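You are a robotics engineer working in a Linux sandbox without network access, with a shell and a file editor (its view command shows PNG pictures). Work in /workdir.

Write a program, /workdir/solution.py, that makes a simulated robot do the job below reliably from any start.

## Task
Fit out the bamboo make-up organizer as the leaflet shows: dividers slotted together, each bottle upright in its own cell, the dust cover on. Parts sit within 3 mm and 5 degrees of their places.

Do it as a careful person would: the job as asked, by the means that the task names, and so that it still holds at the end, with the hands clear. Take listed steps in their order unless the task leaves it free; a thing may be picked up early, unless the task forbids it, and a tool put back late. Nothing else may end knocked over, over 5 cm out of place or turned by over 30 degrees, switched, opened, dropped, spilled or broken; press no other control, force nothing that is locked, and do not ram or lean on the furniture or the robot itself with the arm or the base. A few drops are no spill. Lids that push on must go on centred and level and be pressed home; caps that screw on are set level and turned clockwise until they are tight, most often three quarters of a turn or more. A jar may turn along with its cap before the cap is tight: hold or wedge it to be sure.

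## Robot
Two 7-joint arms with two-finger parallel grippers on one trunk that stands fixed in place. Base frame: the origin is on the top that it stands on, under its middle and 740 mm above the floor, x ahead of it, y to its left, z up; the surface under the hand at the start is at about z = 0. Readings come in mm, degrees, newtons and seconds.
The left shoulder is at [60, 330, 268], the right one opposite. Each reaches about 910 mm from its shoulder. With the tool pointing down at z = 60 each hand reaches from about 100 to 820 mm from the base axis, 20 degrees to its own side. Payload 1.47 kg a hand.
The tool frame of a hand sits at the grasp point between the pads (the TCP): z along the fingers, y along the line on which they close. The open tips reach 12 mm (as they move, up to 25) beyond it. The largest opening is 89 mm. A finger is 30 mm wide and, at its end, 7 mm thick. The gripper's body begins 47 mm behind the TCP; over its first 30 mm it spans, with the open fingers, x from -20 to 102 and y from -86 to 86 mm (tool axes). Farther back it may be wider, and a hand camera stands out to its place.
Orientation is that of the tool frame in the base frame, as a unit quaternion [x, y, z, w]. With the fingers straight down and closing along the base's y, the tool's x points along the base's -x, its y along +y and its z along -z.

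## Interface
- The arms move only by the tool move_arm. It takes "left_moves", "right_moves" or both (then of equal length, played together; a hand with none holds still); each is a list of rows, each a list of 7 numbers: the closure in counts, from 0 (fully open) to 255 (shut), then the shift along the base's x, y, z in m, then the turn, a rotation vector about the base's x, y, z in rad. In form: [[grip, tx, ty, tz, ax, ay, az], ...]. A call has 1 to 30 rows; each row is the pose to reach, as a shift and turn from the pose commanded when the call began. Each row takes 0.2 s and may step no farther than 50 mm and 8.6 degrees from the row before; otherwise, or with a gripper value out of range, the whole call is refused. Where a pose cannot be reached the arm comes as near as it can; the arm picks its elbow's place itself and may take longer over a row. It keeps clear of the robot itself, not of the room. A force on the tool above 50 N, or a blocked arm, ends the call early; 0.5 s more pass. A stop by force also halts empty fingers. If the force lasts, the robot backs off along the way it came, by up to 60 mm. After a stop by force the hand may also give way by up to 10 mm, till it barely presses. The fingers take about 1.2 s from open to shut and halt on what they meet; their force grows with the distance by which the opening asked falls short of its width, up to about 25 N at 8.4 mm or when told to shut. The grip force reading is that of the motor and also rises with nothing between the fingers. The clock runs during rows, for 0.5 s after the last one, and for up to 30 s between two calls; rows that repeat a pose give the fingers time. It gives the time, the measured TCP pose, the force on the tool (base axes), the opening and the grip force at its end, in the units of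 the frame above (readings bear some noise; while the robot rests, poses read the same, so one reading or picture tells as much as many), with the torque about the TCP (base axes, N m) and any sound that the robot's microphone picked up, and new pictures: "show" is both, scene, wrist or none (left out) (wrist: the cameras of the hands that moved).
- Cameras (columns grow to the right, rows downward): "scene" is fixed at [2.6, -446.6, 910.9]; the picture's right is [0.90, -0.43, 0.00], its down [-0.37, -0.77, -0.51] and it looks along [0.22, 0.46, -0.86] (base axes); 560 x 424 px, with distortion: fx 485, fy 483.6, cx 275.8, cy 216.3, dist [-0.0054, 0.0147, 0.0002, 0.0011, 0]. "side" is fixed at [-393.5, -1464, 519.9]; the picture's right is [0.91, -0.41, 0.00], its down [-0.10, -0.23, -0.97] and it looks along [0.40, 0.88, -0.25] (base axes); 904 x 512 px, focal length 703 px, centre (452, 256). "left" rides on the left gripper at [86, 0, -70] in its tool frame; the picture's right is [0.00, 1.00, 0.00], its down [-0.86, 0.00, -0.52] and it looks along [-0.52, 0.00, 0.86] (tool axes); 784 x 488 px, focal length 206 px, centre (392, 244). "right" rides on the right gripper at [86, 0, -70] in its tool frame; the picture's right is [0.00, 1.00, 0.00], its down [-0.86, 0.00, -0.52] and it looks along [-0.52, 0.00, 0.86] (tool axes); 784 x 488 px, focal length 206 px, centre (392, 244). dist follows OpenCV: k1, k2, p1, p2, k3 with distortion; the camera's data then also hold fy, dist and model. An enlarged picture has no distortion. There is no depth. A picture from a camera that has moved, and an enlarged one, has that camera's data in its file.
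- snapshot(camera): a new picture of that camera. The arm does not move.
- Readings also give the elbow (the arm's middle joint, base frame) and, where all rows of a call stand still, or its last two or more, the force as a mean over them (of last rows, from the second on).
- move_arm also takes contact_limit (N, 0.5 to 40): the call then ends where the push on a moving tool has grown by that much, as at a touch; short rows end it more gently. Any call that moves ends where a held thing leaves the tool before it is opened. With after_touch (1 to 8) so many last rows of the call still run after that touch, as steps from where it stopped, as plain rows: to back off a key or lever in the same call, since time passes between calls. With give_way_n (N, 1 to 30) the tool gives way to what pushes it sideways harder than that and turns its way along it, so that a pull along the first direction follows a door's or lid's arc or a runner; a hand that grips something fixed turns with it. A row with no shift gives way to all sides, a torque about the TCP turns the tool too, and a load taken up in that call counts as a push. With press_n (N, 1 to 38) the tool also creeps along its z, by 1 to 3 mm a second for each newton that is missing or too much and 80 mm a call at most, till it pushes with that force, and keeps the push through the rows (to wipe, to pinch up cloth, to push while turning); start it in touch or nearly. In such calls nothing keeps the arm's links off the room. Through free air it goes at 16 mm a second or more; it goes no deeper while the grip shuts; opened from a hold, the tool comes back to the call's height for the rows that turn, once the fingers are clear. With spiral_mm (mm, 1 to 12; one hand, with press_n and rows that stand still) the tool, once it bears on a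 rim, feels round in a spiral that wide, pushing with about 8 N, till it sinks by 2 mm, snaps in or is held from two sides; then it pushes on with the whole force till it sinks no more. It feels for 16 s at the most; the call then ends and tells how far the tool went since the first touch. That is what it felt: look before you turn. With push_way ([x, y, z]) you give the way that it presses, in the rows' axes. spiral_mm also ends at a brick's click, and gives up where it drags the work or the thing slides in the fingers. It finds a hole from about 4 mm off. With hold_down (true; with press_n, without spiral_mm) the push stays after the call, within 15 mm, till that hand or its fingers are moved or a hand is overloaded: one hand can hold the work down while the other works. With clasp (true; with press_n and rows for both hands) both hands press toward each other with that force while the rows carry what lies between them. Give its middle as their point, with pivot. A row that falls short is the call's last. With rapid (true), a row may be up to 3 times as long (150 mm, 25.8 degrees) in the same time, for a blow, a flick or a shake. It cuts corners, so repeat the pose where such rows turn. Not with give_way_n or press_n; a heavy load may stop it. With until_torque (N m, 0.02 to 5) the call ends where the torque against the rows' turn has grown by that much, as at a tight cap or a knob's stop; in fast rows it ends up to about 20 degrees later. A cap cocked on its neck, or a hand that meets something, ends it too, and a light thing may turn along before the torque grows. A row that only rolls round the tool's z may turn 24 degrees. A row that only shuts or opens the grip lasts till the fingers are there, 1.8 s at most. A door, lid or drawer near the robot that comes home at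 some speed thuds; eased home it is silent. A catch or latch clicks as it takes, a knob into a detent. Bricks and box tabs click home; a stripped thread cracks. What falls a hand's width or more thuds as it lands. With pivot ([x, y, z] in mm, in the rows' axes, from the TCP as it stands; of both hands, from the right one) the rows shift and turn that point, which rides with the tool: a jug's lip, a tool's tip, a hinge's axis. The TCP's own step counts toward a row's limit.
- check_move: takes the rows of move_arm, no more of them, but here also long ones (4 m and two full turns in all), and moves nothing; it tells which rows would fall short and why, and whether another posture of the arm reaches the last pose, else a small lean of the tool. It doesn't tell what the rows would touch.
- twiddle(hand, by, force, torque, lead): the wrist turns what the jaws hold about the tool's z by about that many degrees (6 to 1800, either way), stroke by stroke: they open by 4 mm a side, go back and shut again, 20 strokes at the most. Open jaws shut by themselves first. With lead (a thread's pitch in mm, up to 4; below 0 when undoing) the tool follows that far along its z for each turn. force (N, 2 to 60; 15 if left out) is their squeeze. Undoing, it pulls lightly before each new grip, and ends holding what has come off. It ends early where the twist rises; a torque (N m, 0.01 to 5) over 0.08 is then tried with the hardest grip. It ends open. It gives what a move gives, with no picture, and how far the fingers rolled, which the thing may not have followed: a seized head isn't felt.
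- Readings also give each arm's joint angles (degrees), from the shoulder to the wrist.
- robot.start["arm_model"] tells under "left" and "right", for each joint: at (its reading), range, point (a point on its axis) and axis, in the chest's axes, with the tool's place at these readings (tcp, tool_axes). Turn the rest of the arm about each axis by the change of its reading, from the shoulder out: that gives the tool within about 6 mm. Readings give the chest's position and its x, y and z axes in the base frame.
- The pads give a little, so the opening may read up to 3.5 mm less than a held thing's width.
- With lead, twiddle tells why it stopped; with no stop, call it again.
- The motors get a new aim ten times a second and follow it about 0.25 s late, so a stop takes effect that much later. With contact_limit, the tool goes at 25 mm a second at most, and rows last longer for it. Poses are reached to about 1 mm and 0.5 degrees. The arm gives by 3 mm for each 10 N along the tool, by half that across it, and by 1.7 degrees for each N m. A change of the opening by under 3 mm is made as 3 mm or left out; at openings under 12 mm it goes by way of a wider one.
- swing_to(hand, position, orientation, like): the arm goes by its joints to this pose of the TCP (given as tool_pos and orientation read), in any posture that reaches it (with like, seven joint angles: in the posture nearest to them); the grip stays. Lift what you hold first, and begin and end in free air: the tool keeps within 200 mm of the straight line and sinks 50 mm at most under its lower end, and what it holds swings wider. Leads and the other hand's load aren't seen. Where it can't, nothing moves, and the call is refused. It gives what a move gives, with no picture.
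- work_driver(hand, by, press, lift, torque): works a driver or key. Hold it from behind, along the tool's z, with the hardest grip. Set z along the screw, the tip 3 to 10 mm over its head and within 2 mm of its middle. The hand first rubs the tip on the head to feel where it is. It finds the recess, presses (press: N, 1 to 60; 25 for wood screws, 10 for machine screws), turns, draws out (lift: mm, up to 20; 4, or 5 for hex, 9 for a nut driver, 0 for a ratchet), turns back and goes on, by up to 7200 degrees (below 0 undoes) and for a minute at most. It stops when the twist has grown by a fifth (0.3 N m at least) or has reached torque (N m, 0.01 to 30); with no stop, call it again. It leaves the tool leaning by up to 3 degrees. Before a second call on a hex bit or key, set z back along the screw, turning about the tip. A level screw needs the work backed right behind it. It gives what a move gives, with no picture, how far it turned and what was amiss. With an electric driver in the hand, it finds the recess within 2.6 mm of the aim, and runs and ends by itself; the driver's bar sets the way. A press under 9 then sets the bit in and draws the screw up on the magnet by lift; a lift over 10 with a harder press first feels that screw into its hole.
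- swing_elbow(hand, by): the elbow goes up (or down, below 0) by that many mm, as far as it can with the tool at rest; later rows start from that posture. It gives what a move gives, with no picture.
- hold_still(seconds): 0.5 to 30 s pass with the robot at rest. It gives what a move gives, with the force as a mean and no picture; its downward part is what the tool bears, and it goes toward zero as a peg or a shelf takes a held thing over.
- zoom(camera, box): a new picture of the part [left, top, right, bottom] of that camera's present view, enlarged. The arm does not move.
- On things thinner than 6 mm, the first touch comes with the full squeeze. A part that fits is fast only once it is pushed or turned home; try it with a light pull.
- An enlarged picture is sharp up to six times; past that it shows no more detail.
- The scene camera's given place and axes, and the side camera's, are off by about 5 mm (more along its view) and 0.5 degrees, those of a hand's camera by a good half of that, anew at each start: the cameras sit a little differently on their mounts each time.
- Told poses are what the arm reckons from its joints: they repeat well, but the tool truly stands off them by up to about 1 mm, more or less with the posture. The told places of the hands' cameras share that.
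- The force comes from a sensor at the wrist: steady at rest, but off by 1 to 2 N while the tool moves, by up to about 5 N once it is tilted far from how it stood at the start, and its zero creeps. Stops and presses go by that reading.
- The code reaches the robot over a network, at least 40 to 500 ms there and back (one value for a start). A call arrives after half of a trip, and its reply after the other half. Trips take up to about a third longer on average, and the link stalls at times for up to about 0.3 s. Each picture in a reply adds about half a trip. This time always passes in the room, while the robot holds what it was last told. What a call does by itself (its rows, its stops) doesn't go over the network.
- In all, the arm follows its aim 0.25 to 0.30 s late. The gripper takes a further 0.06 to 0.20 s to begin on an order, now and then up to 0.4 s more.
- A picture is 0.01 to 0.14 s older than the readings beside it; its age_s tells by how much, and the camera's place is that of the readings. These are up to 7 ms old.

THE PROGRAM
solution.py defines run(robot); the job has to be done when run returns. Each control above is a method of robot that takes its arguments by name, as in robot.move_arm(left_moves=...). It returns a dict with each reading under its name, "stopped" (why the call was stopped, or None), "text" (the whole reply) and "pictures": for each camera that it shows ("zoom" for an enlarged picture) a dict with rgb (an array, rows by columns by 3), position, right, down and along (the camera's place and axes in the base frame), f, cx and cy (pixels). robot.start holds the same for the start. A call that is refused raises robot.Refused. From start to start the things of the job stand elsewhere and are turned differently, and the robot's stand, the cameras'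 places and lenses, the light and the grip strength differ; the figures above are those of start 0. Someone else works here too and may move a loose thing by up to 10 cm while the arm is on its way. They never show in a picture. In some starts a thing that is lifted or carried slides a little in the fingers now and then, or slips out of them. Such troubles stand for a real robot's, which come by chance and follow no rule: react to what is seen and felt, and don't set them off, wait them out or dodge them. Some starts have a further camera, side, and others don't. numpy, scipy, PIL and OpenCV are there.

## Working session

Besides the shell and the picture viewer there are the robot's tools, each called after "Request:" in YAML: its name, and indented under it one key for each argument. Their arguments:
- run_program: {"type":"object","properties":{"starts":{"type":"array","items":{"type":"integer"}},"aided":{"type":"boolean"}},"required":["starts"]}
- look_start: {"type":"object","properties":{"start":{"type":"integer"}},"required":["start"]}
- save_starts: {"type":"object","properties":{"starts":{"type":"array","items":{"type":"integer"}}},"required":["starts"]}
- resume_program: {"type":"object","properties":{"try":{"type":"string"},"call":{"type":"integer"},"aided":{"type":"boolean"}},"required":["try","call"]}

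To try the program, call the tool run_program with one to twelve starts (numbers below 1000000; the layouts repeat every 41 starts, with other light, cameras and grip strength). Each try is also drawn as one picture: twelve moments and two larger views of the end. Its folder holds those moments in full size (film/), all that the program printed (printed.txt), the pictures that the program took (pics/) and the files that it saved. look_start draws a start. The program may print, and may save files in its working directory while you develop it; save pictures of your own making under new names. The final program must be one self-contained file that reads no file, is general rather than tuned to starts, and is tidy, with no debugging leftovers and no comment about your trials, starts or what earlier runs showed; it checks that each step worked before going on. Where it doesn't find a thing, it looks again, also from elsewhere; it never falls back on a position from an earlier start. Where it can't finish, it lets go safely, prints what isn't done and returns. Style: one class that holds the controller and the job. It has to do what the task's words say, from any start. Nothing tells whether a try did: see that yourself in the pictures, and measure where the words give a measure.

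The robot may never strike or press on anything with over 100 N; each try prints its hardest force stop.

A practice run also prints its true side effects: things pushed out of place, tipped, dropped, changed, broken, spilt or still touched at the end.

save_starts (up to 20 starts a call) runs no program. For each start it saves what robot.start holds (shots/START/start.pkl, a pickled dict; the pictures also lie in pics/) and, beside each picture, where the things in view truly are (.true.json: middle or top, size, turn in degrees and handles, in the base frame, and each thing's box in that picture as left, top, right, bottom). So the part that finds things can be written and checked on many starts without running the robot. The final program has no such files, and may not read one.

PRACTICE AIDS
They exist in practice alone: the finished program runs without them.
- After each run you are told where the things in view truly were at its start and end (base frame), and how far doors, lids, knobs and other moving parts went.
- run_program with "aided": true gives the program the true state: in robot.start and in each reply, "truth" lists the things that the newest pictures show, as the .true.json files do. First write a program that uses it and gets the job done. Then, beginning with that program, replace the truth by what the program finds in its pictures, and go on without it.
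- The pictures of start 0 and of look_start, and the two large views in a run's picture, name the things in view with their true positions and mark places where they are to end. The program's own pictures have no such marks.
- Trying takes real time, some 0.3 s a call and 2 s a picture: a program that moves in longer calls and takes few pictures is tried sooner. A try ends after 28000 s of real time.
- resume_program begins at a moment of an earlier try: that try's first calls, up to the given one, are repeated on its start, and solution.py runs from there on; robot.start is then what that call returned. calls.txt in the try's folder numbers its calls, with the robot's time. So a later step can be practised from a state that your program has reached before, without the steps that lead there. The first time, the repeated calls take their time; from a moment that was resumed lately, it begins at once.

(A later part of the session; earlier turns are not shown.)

View /workdir/runs/058_start331/film.png

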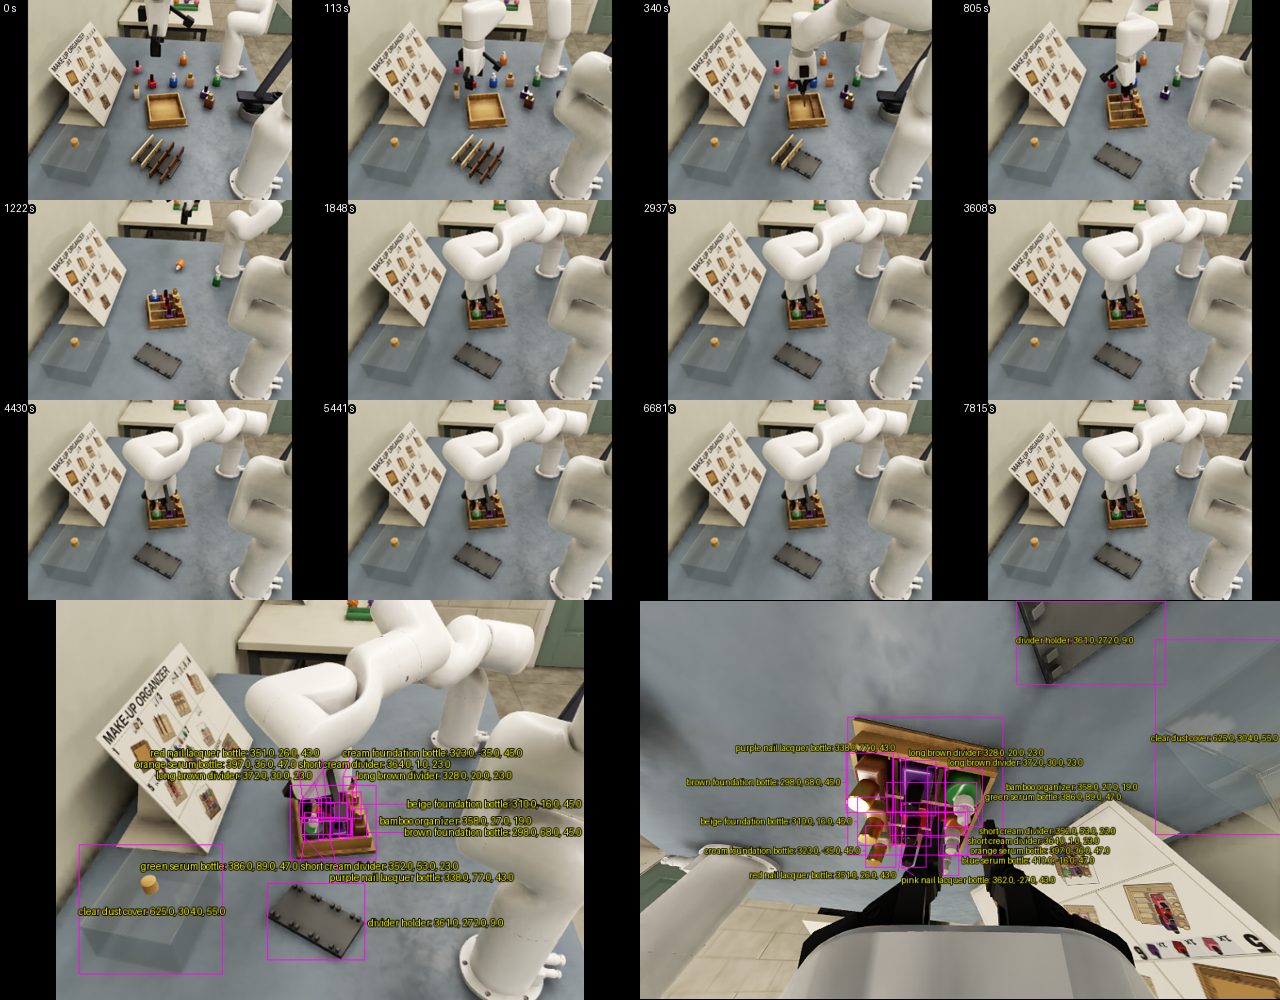

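```bash
cd /workdir && cat dev/src/e_find.py
```

```text
    # ------------------------------------------------------------ finding things

    def find_leaflet(self, views):
        facing = [level(*(620 * unit(angle))[:2], angle - 90 + yaw)
                  for angle in (-30, -10, 10, 30) for yaw in range(-60, 61, 5)]
        score, pose = max((search(SHEET, [pose @ spin('z', yaw) for yaw in (-2, 0, 2)], views, [], disc(18, 6), 6)[0]
                           for _, pose in search(SHEET, facing, views, [], disc(150, 15), 15)[:5]), key=first_of)
        sheet = Record(shape=SHEET, pose=pose)
        fit(sheet, views, [], (20, 20, 0, 0, 0, 5), 8)
        self.leaflet.pose = sheet.pose if score > 0.6 else None
        return score > 0.6

    def survey(self):
        """Pictures of the whole work area from above."""
        views = []
        for hand in self.hands:
            for x, y, heading in ((330, 330, 0), (330, 450, 135), (270, 300, 90), (240, 0, -90), (200, 130, -140)):
                tool = frame((x, y * hand.side, 320)) @ pointing_down(heading * hand.side)
                if self.is_free(tool) and self.travel(hand, tool, OPEN):
                    views.append(self.look(hand))
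        return views

    @staticmethod
    def match(form, guesses, views, others, span, step):
        """The best of the poses guessed for a thing that rests on something level, as (rating, pose)."""
        views = best_views(views, carry(guesses[0], form.middle), others) or views[-1:]
        return best_fit(form, guesses, views, others, disc(span, step), step, ON_TABLE)

    def spot(self, form, guesses, views, others, span, step):
        """The best match of a shape among groups of guessed poses, as (rating, pose)."""
        return best_apart(form, [self.match(form, group, views, others, span, step) for group in guesses], others)

    def over_open_table(self, points):
        """Which of the points lie over the table, off its edge and off the feet of the robot and the leaflet."""
        fixed = np.vstack([carry(body.pose, body.shape.cloud) for body in (self.leaflet, *self.fixtures)])
        gaps = KDTree(fixed[fixed[:, 2] < 12, :2]).query(points[:, :2], distance_upper_bound=13)[0]
        return within(self.table, points, 35) & (gaps > 12)

    def at_patches(self, paint, height, radius, stances, views, others):
        """For each of the likeliest patches of a paint, the poses of a thing there in all of the stances."""
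        places = colour_spots(paint, height, radius, views, others, self.over_open_table, 5 if radius < 30 else 4)
        return [[level(*place) @ stance for stance in stances] for place in places]

    def contents(self):
        return [part for part in self.parts if part.pose is not None and lies_over(self.tray, part.pose[:3, 3])
                and not any(hand.load is part for hand in self.hands)]

    def move_tray(self, pose):
        for part in self.contents():
            part.pose = pose @ inv(self.tray.pose) @ part.pose
        self.tray.pose = pose

    def find_tray(self, views):
        """Finds the tray; if it was seen before, it is taken to have turned by less than a right angle."""
        others = self.things(self.tray, *self.contents())
        guesses = self.at_patches('wood', 30, 70, [spin('z', yaw) for yaw in range(0, 180, 6)], views, others)
        score, pose = self.spot(TRAY, guesses, views, others, 30, 5)
        if score < FOUND:
            return False
        if self.tray.pose is not None and abs(wrap(yaw_of(pose) - yaw_of(self.tray.pose))) > 90:
            pose = pose @ spin('z', 180)
        self.move_tray(pose)
        return True

    def calibrate(self, hand, earlier):
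        """Learns how the camera sits on the hand by looking at the tray from all round; gives those views."""
        views, others = [], self.things(self.tray)
        for height, rolls in ((215, (-115, -95, -75)), (160, (-40, -20, -60)), (215, (40, 60, 20)),
                              (160, (115, 95, 75))):
            if self.look_down_at(hand, self.tray.pose[:2, 3], height, rolls):
                views.append(self.look(hand, self.tray))
        far = best_views([view for view in earlier if view.mount is hand.mount], self.tray.pose[:3, 3], others)
        if len(views) >= 3:
            share = fit_mount(self.tray, views + far, others, hand.mount)
            self.say('calibrate', hand.name, len(views), len(far), share, untwist(hand.mount.pose))
            if share > 0.85:
                return views
        hand.mount.pose = np.eye(4)
        return None

    def racked(self):
        return [part for part in self.parts if part.rack_row is not None]

    def put_at(self, part, pose):
        """Notes where a part is; for a racked one the pose is its holder's."""
        if part.rack_row is None:
            part.pose = pose
            return
        self.holder.pose = pose
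        for divider in self.racked():
            divider.pose = pose @ frame((0, divider.rack_row, FLOOR))

    def of_kind(self, kind):
        return [part for part in self.parts if part.kind == kind]

    def landed(self, pose):
        """The pose, given as on the table, raised onto the tray or the holder if it lies over one."""
        place = pose[:3, 3]
        if lies_over(self.tray, place):
            return raised(pose, FLOOR if stands(pose) else RIM)
        return raised(pose, (FLOOR if abs(pose[2, 2]) > 0.3 else RACK_POSTS) * lies_over(self.holder, place))

    @staticmethod
    def match_askew(part, pose, views, others):
        """The best match of a bottle close to a pose, which it may be somewhat askew to."""
        middle = frame(part.shape.middle)
        turns = block((-12, 0, 12), (-12, 0, 12), (-25, 0, 25) if part.period else [0])
        shifts = block(range(-6, 7, 3), range(-6, 7, 3), range(-12, 21, 4))
        return best_fit(part.shape, [pose @ middle @ spin('XYZ', turn) @ inv(middle) for turn in turns], views, others,
                        shifts, 3, (4, 4, 4, 8, 8, 8))

    def spot_on_tray(self, part, views, others):
        """The best match of a bottle that has fallen onto the tray, where it may rest at any slant."""
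        form, tray, middle = part.shape, self.tray.pose, frame(part.shape.middle)
        guesses = [tray @ level(0, 0, yaw, z) for yaw in range(0, part.period or 1, 30) for z in (FLOOR, RIM)]
        guesses += [tray @ frame((0, 0, 52)) @ spin('ZYZ', turn) @ inv(middle)
                    for turn in block(range(0, 360, 30), (30, 58, 88), range(0, part.period or 1, 90))]
        all_over = block(range(-78, 79, 6), range(-90, 91, 6), [0]) @ tray[:3, :3].T
        rough = search(form, guesses, views, others, all_over, 6)
        return best_apart(form, [self.match_askew(part, pose, views, others) for _, pose in rough[:10]], others)

    def spot_leaning(self, part, views, others):
        """The best match of a bottle near where it was seen, allowing that it leans on something."""
        form, middle = part.shape, frame(part.shape.middle)
        guesses = [frame(carry(part.pose, form.middle)) @ spin('ZYZ', turn) @ inv(middle)
                   for turn in block(range(0, 360, 30), (10, 30, 50, 70, 88), range(0, part.period or 1, 45))]
        rough = search(form, guesses, views, others, block(range(-24, 25, 4), range(-24, 25, 4), (-8, 0, 8)), 4)
        starts = [part.pose] + [pose for _, pose in rough[:6]]
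        score, pose = best_apart(form, [self.match_askew(part, start, views, others) for start in starts], others)
        return max(self.match(form, [part.pose], views, others, 9, 1.5), (score - 0.03, pose), key=first_of)

    def spot_fallen(self, part, views, others):
        """The best match of a part that has moved or fallen, where it was lost or elsewhere, standing or lying.

        The table comes first. Glare may hide a lying foundation's shade, and the tray's many edges may mimic a part.
        """
        thin = part.kind == 'divider'
        falls = {'divider': ((90, 0), (60, 0), (120, 0)), 'serum': ((90, 0),)}.get(part.kind, ((90, 0), (0, 90)))
        stances = [np.eye(4)] + [grounded(part.shape, spin('xy', fall)) for fall in falls]
        guesses = [[level(*part.last_seen[:2, 3], yaw_of(part.last_seen))]]
        for stance in stances:
            turns = [spin('z', yaw) @ stance for yaw in range(0, 360, 6 if thin else 15)]
            for paint, height in [(part.paint, 20)] if stands(stance) else [(part.paint, 10), ('any', 0)]:
                guesses += self.at_patches(paint, height, 35 if thin else 18, turns, views, others)[:2]
        found = [self.spot(part.shape, [[self.landed(pose) for pose in group]], views, others,
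                           *((32, 4) if thin else (27, 3))) for group in guesses]
        glare = 0.08 * (part.kind == 'foundation')
        on_table = max(((score + glare * (not stands(pose)), pose) for score, pose in found
                        if not any(lies_over(body, pose[:3, 3], 11) for body in (self.tray, self.leaflet))),
                       key=first_of, default=(0, None))
        if on_table[0] >= FOUND:
            return on_table
        score, pose = max(found, key=first_of) if thin else self.spot_on_tray(part, views, others)
        return score - 0.15, pose

    def spot_cover(self, part, views, others):
        """The best match of the cover, by its knob. It stands free of all else, unless it was lost at the tray."""
        at_tray = part.last_seen is not None and lies_over(self.tray, part.last_seen[:3, 3], 100)
        taken = KDTree(self.cloud(part)[:, :2])
        guesses = [[self.landed(pose)] for pose, in self.at_patches('wood', 104, 12, [np.eye(4)], views, others)
                   if at_tray or taken.query(pose[:2, 3])[0] > 55]
        score, pose = self.spot(KNOB, guesses, views, others, 12, 2)
        _, pose = self.match(COVER, [pose @ spin('z', yaw) for yaw in range(0, 180, 2)], views, others, 2, 2)
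        return score, pose

    def spot_tilted_cover(self, part, views, others):
        """The best match of the cover if it may rest askew on something: first of its knob, then of its faint edges."""
        knob = frame(KNOB.middle)
        guesses = [frame(carry(part.pose, KNOB.middle)) @ spin('ZYZ', turn) @ inv(knob)
                   for turn in [(0, 0, 0), *block(range(0, 360, 45), (18, 36), [0])]]
        shifts = block(range(-36, 37, 4), range(-36, 37, 4), range(-12, 69, 4))
        score, pose = best_fit(KNOB, guesses, views, others, shifts, 4, (4, 4, 4, 10, 10, 0))
        guesses = [pose @ knob @ spin('XYZ', turn) @ inv(knob)
                   for turn in block((-3, 0, 3), (-3, 0, 3), range(0, 180, 3))]
        _, pose = best_fit(COVER, guesses, views, others, np.zeros((1, 3)), 3, (2, 2, 2, 3, 3, 3))
        flat = self.landed(level(*pose[:2, 3], yaw_of(pose)))
        return score, self.match(COVER, [flat], views, others, 6, 2)[1] if norm(untwist(inv(flat) @ pose)) < 6 else pose

    def find(self, part, views):
        """Looks for a part all over the views, and tells whether it is there.

        At first any foundation that is not yet accounted for will do, as their shades lie close together.
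        """
        others = self.things(part)
        if part.rack_row is not None:
            middle = np.mean([p.rack_row for p in self.racked() if p.paint == part.paint])
            stances = [spin('z', yaw) @ frame((0, -middle, 0)) for yaw in range(0, 360, 6)]
            guesses = self.at_patches(part.paint, 30, 45, stances, views, others)
            score, pose = self.spot(rack_shape(self.racked()), guesses, views, others, 35, 5)
        elif part.kind == 'cover':
            score, pose = self.spot_cover(part, views, others)
        elif self.stock_taken:
            score, pose = self.spot_fallen(part, views, others)
        else:
            stances = [spin('z', yaw) for yaw in range(0, part.period or 1, 20)]
            alike = self.of_kind(part.kind) if part.kind == 'foundation' else [part]
            score, pose = max((self.spot(like.shape, self.at_patches(like.paint, 25, 18, stances, views, others),
                                         views, others, 12, 3) for like in alike), key=first_of)
        self.say('find', part.name, score, untwist(pose))
        if score >= FOUND:
            self.put_at(part, pose)
        return score >= FOUND

    def look_around(self, seek, last_seen=None):
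        """Takes ever more pictures, first near the pose last seen, till `seek` finds what it wants in them."""
        views, place = [], np.zeros(2) if last_seen is None else last_seen[:2, 3]
        hands = self.hands_for(place)
        stops = [(hand, place, 260, rolls) for hand in hands if last_seen is not None
                 for rolls in ((0, 40, -40, 80), (90, -90, 110, -110))]
        stops += [(hand, np.array([x, y * hand.side]), 300, (0, 60, -60, 110, -110))
                  for hand in hands for x, y in itertools.product((60, 260, 460), (130, 420))]
        for stop in stops:
            if self.look_down_at(*stop):
                views.append(self.look(stop[0]))
                if seek(views[-2:]):
                    return True
        return seek(views)

    def lose(self, part):
        """Forgets where a part is, and with a racked one where its rack is."""
        for lost in [part] if part.rack_row is None else self.racked() + [self.holder]:
            lost.last_seen, lost.pose, lost.done = lost.pose, None, False

    def locate(self, views=()):
        """Finds all the parts whose place is not known; those of clearest colour first."""
        order = sorted(self.parts, key=lambda part: part.paint in ('beige', 'brown', 'cream', 'wood'))
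        for part in order if views else ():
            if part.pose is None:
                self.find(part, views)
        for part in order:
            if part.pose is None and not self.look_around(lambda more: self.find(part, more), part.last_seen):
                raise RuntimeError(f'the {part.name} was not found')

    def close_views(self, body, asides, height):
        """Views of a thing from over points that lie so far to its side, where a hand can get there."""
        views = []
        for aside in asides:
            place = carry(body.pose, body.shape.middle)[:2] + aside * unit(yaw_of(body.pose) + 90)[:2]
            for hand in self.hands_for(place):
                if self.look_down_at(hand, place, height, (0, 50, -50, 100, -100)):
                    views.append(self.look(hand, body))
                    break
        return views

    @staticmethod
    def spot_divider(part, views, others):
        """The best match of a loose divider in views of its faces.

        It may stand or lie, askew or not, which its outline shows; its notches then show which way round it is.
        """
        form, middle = part.shape, frame(part.shape.middle)
        plate = shape((part.paint, form.corners), pitch=1.7, stress_ends=3)
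        start = level(*carry(part.pose, form.middle)[:2], yaw_of(part.pose))
        axes = start[:3, :3]
        shifts, found = block(range(-12, 13, 4), range(-21, 22, 3), range(0, 43, 3)) @ axes.T, []
        for roll in range(0, 180, 30):
            guesses = [start @ grounded(form, spin('ZYX', turn))
                       for turn in block(range(-6, 7, 3), range(-28, 29, 4), [roll])]
            _, pose = best_fit(plate, guesses, views, others, shifts, 3, (4, 4, 4, 10, 4, 4), axes)
            guesses = [pose @ middle @ spin('x', more) @ inv(middle) for more in range(-15, 16, 5)]
            found.append(best_fit(plate, guesses, views, others, block([0], range(-4, 5), range(-4, 5)) @ axes.T, 1,
                                  (2, 2, 2, 4, 2, 2), axes))
        flips = [np.eye(4)] + [spin(axis, 180) for axis in 'xyz']
        found = [best_fit(form, [pose @ middle @ flip @ inv(middle)], views, others,
                          block(range(-18, 19), (-1, 0, 1), (-1, 0, 1)) @ pose[:3, :3].T, 1, (2, 2, 2, 4, 2, 2), axes)
                 for _, pose in found for flip in flips]
        return best_apart(form, found, others)

    def study(self, part, surroundings, spot):
        """Measures a part that may rest askew from two sides; tells whether it is there."""
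        views = self.close_views(surroundings, (85, -85), 230 if part.kind == 'cover' else 150)
        score, pose = spot(part, views, self.things(part)) if views else (0, None)
        self.say('study', score, len(views))
        if score > FOUND:
            part.pose = pose
        return score > FOUND

    def inspect(self, part):
        """Confirms a part from close by, seeking it anew if it is not where it was."""
        for _ in range(4):
            self.locate()
            slotted = self.near_seat(part, 3) and not part.failed
            on_tray = lies_over(self.tray, part.pose[:3, 3])
            upset = self.stock_taken and (part.failed or part.last_seen is not None)
            if part.kind == 'divider' and part.rack_row is None and not slotted:
                there = self.study(part, part, self.spot_divider)
            elif part.kind == 'cover' and (upset or on_tray):
                there = self.study(part, part, self.spot_tilted_cover)
            elif part.kind in COLOURS and on_tray and not is_upright(part):
                there = self.study(part, self.tray, self.spot_on_tray)
            elif part.kind in COLOURS and not on_tray and upset:
                there = self.study(part, part, self.spot_leaning)
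            else:
                there = any(self.recheck(part, view) for view in self.close_views(part, [0], 200))
            if there:
                return
            self.lose(part)
        raise RuntimeError(f'the {part.name} could not be seen closely')

    def paleness(self, part):
        """How pale a foundation's shade is, judged by its richest pixels, which are free of glare."""
        self.inspect(part)
        view = self.latest_view
        points, paints = skin_in_sight(view, part, self.things(part))
        shoulder = carry(part.pose, block(range(-7, 8, 2), [*range(-15, -10), *range(11, 16)], [50]))
        points = np.vstack([points[paints == part.paint], shoulder[in_sight(view, shoulder, [], part)]])
        tone = np.array(tones(view, project(view, points)[0]))
        hue, saturation, light = np.median(tone[:, tone[1] >= np.percentile(tone[1], 60)], axis=1)
        self.say('tone', hue, saturation, light)
        return hue + (light - saturation) / 2

    def sort_foundations(self):
        """Tells the foundations apart by their order in paleness, which no colour cast upsets."""
        seen = [(self.paleness(part), part.pose) for part in self.of_kind('foundation')]
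        for part, (_, pose) in zip(self.of_kind('foundation'), sorted(seen, key=first_of, reverse=True)):
            part.pose = pose

    def take_stock(self):
        """Finds everything, and calibrates both cameras on the way."""
        views = [self.view_from(hand, self.robot.start['pictures'][hand.name]) for hand in self.hands]
        while not self.find_leaflet(views):
            if len(views) > 4:
                raise RuntimeError('the leaflet was not found, so the free room is unknown')
            for hand in self.hands:
                self.slide(hand, raised(hand.tool, 70))
                views.append(self.view_from(hand, self.robot.snapshot(camera=hand.name)['pictures'][hand.name]))
        for hand in self.hands:
            self.slide(hand, raised(hand.tool, max(320 - hand.tool[2, 3], 0)))
        views += self.survey()
        self.table = table_outline(views)
        if not (self.find_tray(views) or self.look_around(self.find_tray)):
            raise RuntimeError('the tray was not found')
        for hand in self.hands[::-1]:
            close = self.calibrate(hand, views) or (self.look_around(self.find_tray, self.tray.pose)
                                                    and self.calibrate(hand, []))
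            if not close:
                raise RuntimeError(f'the {hand.name} camera could not be calibrated')
            views += close
        ways = [self.tray.pose, self.tray.pose @ spin('z', 180)]
        self.tray.pose = max(ways, key=lambda pose: rating(Record(shape=RIBS, pose=pose), close, [self.tray]))
        self.locate(views)
        self.sort_foundations()
        self.stock_taken = True

    def recheck_tray(self, hand):
        """Refines the tray's pose from a close view; tells whether it is still there."""
        view, others = self.look(hand, self.tray, margin=8), self.things(self.tray)
        seen = Record(shape=TRAY, pose=self.match(TRAY, [self.tray.pose], [view], others, 3, 1.5)[1])
        share = fit(seen, [view], others, ON_TABLE, 1)
        self.say('tray', share, untwist(inv(self.tray.pose) @ seen.pose)[[0, 1, 5]])
        if share > 0.65:
            self.move_tray(seen.pose)
        return share > 0.65

    def recheck(self, part, view):
        """Refines the pose of a part at rest from a close view; tells whether it is still there.

        A loose divider is seen edge-on here, which does not show where it is along its length.
        """
        if part.rack_row is not None:
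            form, body, others = rack_shape(self.racked()), self.holder, self.things(self.holder, *self.racked())
        else:
            form, body, others = part.shape, part, self.things(part)
        yaws = {'cover': range(-6, 7, 2), 'divider': (-3, 0, 3)}.get(part.kind, (-12, 0, 12))
        guesses = [frame(body.pose[:3, 3], (spin('z', yaw) @ body.pose)[:3, :3]) for yaw in yaws]
        loose = part.kind == 'divider' and body is part
        if loose:
            axes = spin('z', yaw_of(part.pose))[:3, :3]
            score, pose = best_fit(form, guesses, [view], others, block([0], range(-3, 4), [0]) @ axes.T, 1,
                                   (0, 2, 0, 0, 0, 2), axes)
        else:
            score, pose = self.match(form, guesses, [view], others, 9, 1.5)
            if score < FOUND:
                score, pose = max((score + 0.1, pose), self.match(form, guesses, [view], others, 45, 3), key=first_of)
        if part.kind in ('foundation', 'lacquer') and stands(pose):
            askew = self.match(form, [pose @ spin('z', yaw) for yaw in range(30, 151, 15)], [view], others, 3, 1.5)
            score, pose = askew if askew[0] > score + 0.03 else (score, pose)
        self.say('recheck', part.name, score, untwist(inv(body.pose) @ pose)[[0, 1, 5]])
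        there = score >= (0.35 if loose else 0.45)
        if there:
            self.put_at(part, pose)
        return there
```

```bash
cd /workdir && cmp solution.py runs/058_start334/solution.py && echo "solution.py = the version that was run"
for s in 056_start325 056_start326 056_start327 056_start328 058_start329 058_start330 058_start331 058_start332 058_start333 058_start334; do echo "$s slips: $(grep -c hold_still runs/$s/calls.txt)"; done
echo "331 calls after 1850 s:"; awk '$2>1850{c[$4]++} END{for(k in c)print k,c[k]}' runs/058_start331/calls.txt
python3 dev/check.py <<EOF
truly, at the end (base frame, mm): bamboo organizer middle [224.0, 43.0, 19.0], turned -93.0 degrees; long brown divider middle [223.0, 28.0, 23.0], turned -3.0 degrees; short cream divider middle [250.0, 41.0, 23.0], turned -94.0 degrees; long brown divider middle [226.0, 74.0, 23.0], turned -3.0 degrees; short cream divider middle [198.0, 45.0, 23.0], turned -93.0 degrees; brown foundation bottle middle [280.0, 89.0, 45.0], turned -93.0 degrees; beige foundation bottle middle [227.0, 93.0, 45.0], turned 87.0 degrees; cream foundation bottle middle [174.0, 95.0, 45.0], turned 87.0 degrees; purple nail lacquer bottle middle [277.0, 49.0, 43.0], turned -93.0 degrees; red nail lacquer bottle middle [225.0, 52.0, 43.0], turned 87.0 degrees; pink nail lacquer bottle middle [171.0, 55.0, 43.0], turned 87.0 degrees; green serum bottle middle [274.0, -1.0, 47.0], turned 111.0 degrees; orange serum bottle middle [220.0, 2.0, 47.0], turned -55.0 degrees; blue serum bottle middle [169.0, 5.0, 47.0], turned -114.0 degrees; clear dust cover middle [224.0, 44.0, 63.0], turned 87.0 degrees
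truly, at the end (base frame, mm): bamboo organizer middle [218.0, 112.0, 19.0], turned 141.0 degrees; long brown divider middle [207.0, 121.0, 23.0], turned -129.0 degrees; short cream divider middle [202.0, 90.0, 23.0], turned 141.0 degrees; long brown divider middle [242.0, 92.0, 23.0], turned -128.0 degrees; short cream divider middle [235.0, 132.0, 23.0], turned 142.0 degrees; brown foundation bottle middle [224.0, 40.0, 45.0], turned -39.0 degrees; beige foundation bottle middle [257.0, 81.0, 45.0], turned -39.0 degrees; cream foundation bottle middle [289.0, 123.0, 45.0], turned -38.0 degrees; purple nail lacquer bottle middle [192.0, 66.0, 43.0], turned 142.0 degrees; red nail lacquer bottle middle [225.0, 107.0, 43.0], turned -39.0 degrees; pink nail lacquer bottle middle [257.0, 148.0, 43.0], turned 141.0 degrees; green serum bottle middle [153.0, 96.0, 47.0], turned -26.0 degrees; orange serum bottle middle [186.0, 138.0, 47.0], turned 71.0 degrees; blue serum bottle middle [218.0, 178.0, 47.0], turned 55.0 degrees; clear dust cover middle [218.0, 112.0, 63.0], turned 142.0 degrees
truly, at the end (base frame, mm): bamboo organizer middle [335.0, 34.0, 19.0], turned -177.0 degrees; long brown divider middle [320.0, 33.0, 23.0], turned -87.0 degrees; short cream divider middle [337.0, 7.0, 23.0], turned -177.0 degrees; long brown divider middle [365.0, 36.0, 23.0], turned -87.0 degrees; short cream divider middle [333.0, 60.0, 23.0], turned -177.0 degrees; brown foundation bottle middle [387.0, -15.0, 45.0], turned 4.0 degrees; beige foundation bottle middle [384.0, 38.0, 45.0], turned 4.0 degrees; cream foundation bottle middle [381.0, 90.0, 45.0], turned 3.0 degrees; purple nail lacquer bottle middle [346.0, -18.0, 43.0], turned 3.0 degrees; red nail lacquer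 bottle middle [343.0, 35.0, 43.0], turned 3.0 degrees; pink nail lacquer bottle middle [340.0, 87.0, 43.0], turned -177.0 degrees; green serum bottle middle [296.0, -21.0, 47.0], turned 78.0 degrees; orange serum bottle middle [293.0, 32.0, 47.0], turned -24.0 degrees; blue serum bottle middle [291.0, 84.0, 47.0], turned -93.0 degrees; clear dust cover middle [335.0, 35.0, 63.0], turned -177.0 degrees
truly, at the end (base frame, mm): bamboo organizer middle [472.0, -98.0, 19.0], turned -6.0 degrees; long brown divider middle [486.0, -100.0, 23.0], turned -96.0 degrees; short cream divider middle [475.0, -72.0, 23.0], turned -5.0 degrees; long brown divider middle [442.0, -95.0, 23.0], turned -96.0 degrees; short cream divider middle [469.0, -125.0, 23.0], turned -6.0 degrees; brown foundation bottle middle [429.0, -40.0, 45.0], turned 173.0 degrees; beige foundation bottle middle [423.0, -93.0, 45.0], turned -6.0 degrees; cream foundation bottle middle [419.0, -146.0, 45.0], turned -6.0 degrees; purple nail lacquer bottle middle [471.0, -45.0, 43.0], turned -5.0 degrees; red nail lacquer bottle middle [464.0, -98.0, 43.0], turned 173.0 degrees; pink nail lacquer bottle middle [459.0, -151.0, 43.0], turned 174.0 degrees; green serum bottle middle [517.0, -50.0, 47.0], turned -72.0 degrees; orange serum bottle middle [512.0, -103.0, 47.0], turned -83.0 degrees; blue serum bottle middle [507.0, -155.0, 47.0], turned -110.0 degrees; clear dust cover middle [472.0, -98.0, 63.0], turned 174.0 degrees
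truly, at the end (base frame, mm): bamboo organizer middle [253.0, 180.0, 19.0], turned -100.0 degrees; long brown divider middle [250.0, 166.0, 23.0], turned 170.0 degrees; short cream divider middle [279.0, 175.0, 23.0], turned -100.0 degrees; long brown divider middle [258.0, 210.0, 23.0], turned 170.0 degrees; short cream divider middle [227.0, 185.0, 23.0], turned -100.0 degrees; brown foundation bottle middle [314.0, 219.0, 45.0], turned -99.0 degrees; beige foundation bottle middle [261.0, 229.0, 45.0], turned 79.0 degrees; cream foundation bottle middle [209.0, 236.0, 45.0], turned 81.0 degrees; purple nail lacquer bottle middle [307.0, 179.0, 43.0], turned 81.0 degrees; red nail lacquer bottle middle [253.0, 188.0, 43.0], turned 80.0 degrees; pink nail lacquer bottle middle [202.0, 197.0, 43.0], turned -100.0 degrees; green serum bottle middle [298.0, 130.0, 47.0], turned 55.0 degrees; orange serum bottle middle [247.0, 140.0, 47.0], turned 119.0 degrees; blue serum bottle middle [193.0, 149.0, 47.0], turned -108.0 degrees; clear dust cover middle [253.0, 180.0, 63.0], turned 80.0 degrees
EOF
```

```text
solution.py = the version that was run
056_start325 slips: 0
056_start326 slips: 0
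056_start327 slips: 0
056_start328 slips: 0
058_start329 slips: 5
058_start330 slips: 0
058_start331 slips: 3
058_start332 slips: 0
058_start333 slips: 0
058_start334 slips: 0
331 calls after 1850 s:
check_move 7950
swing_elbow 2191
truly, at th 14 parts, worst 1.9 mm 1 deg
truly, at th 14 parts, worst 1.8 mm 1 deg
truly, at th 14 parts, worst 1.4 mm 1 deg
truly, at th 14 parts, worst 1.5 mm 1 deg
truly, at th 14 parts, worst 1.5 mm 1 deg
```

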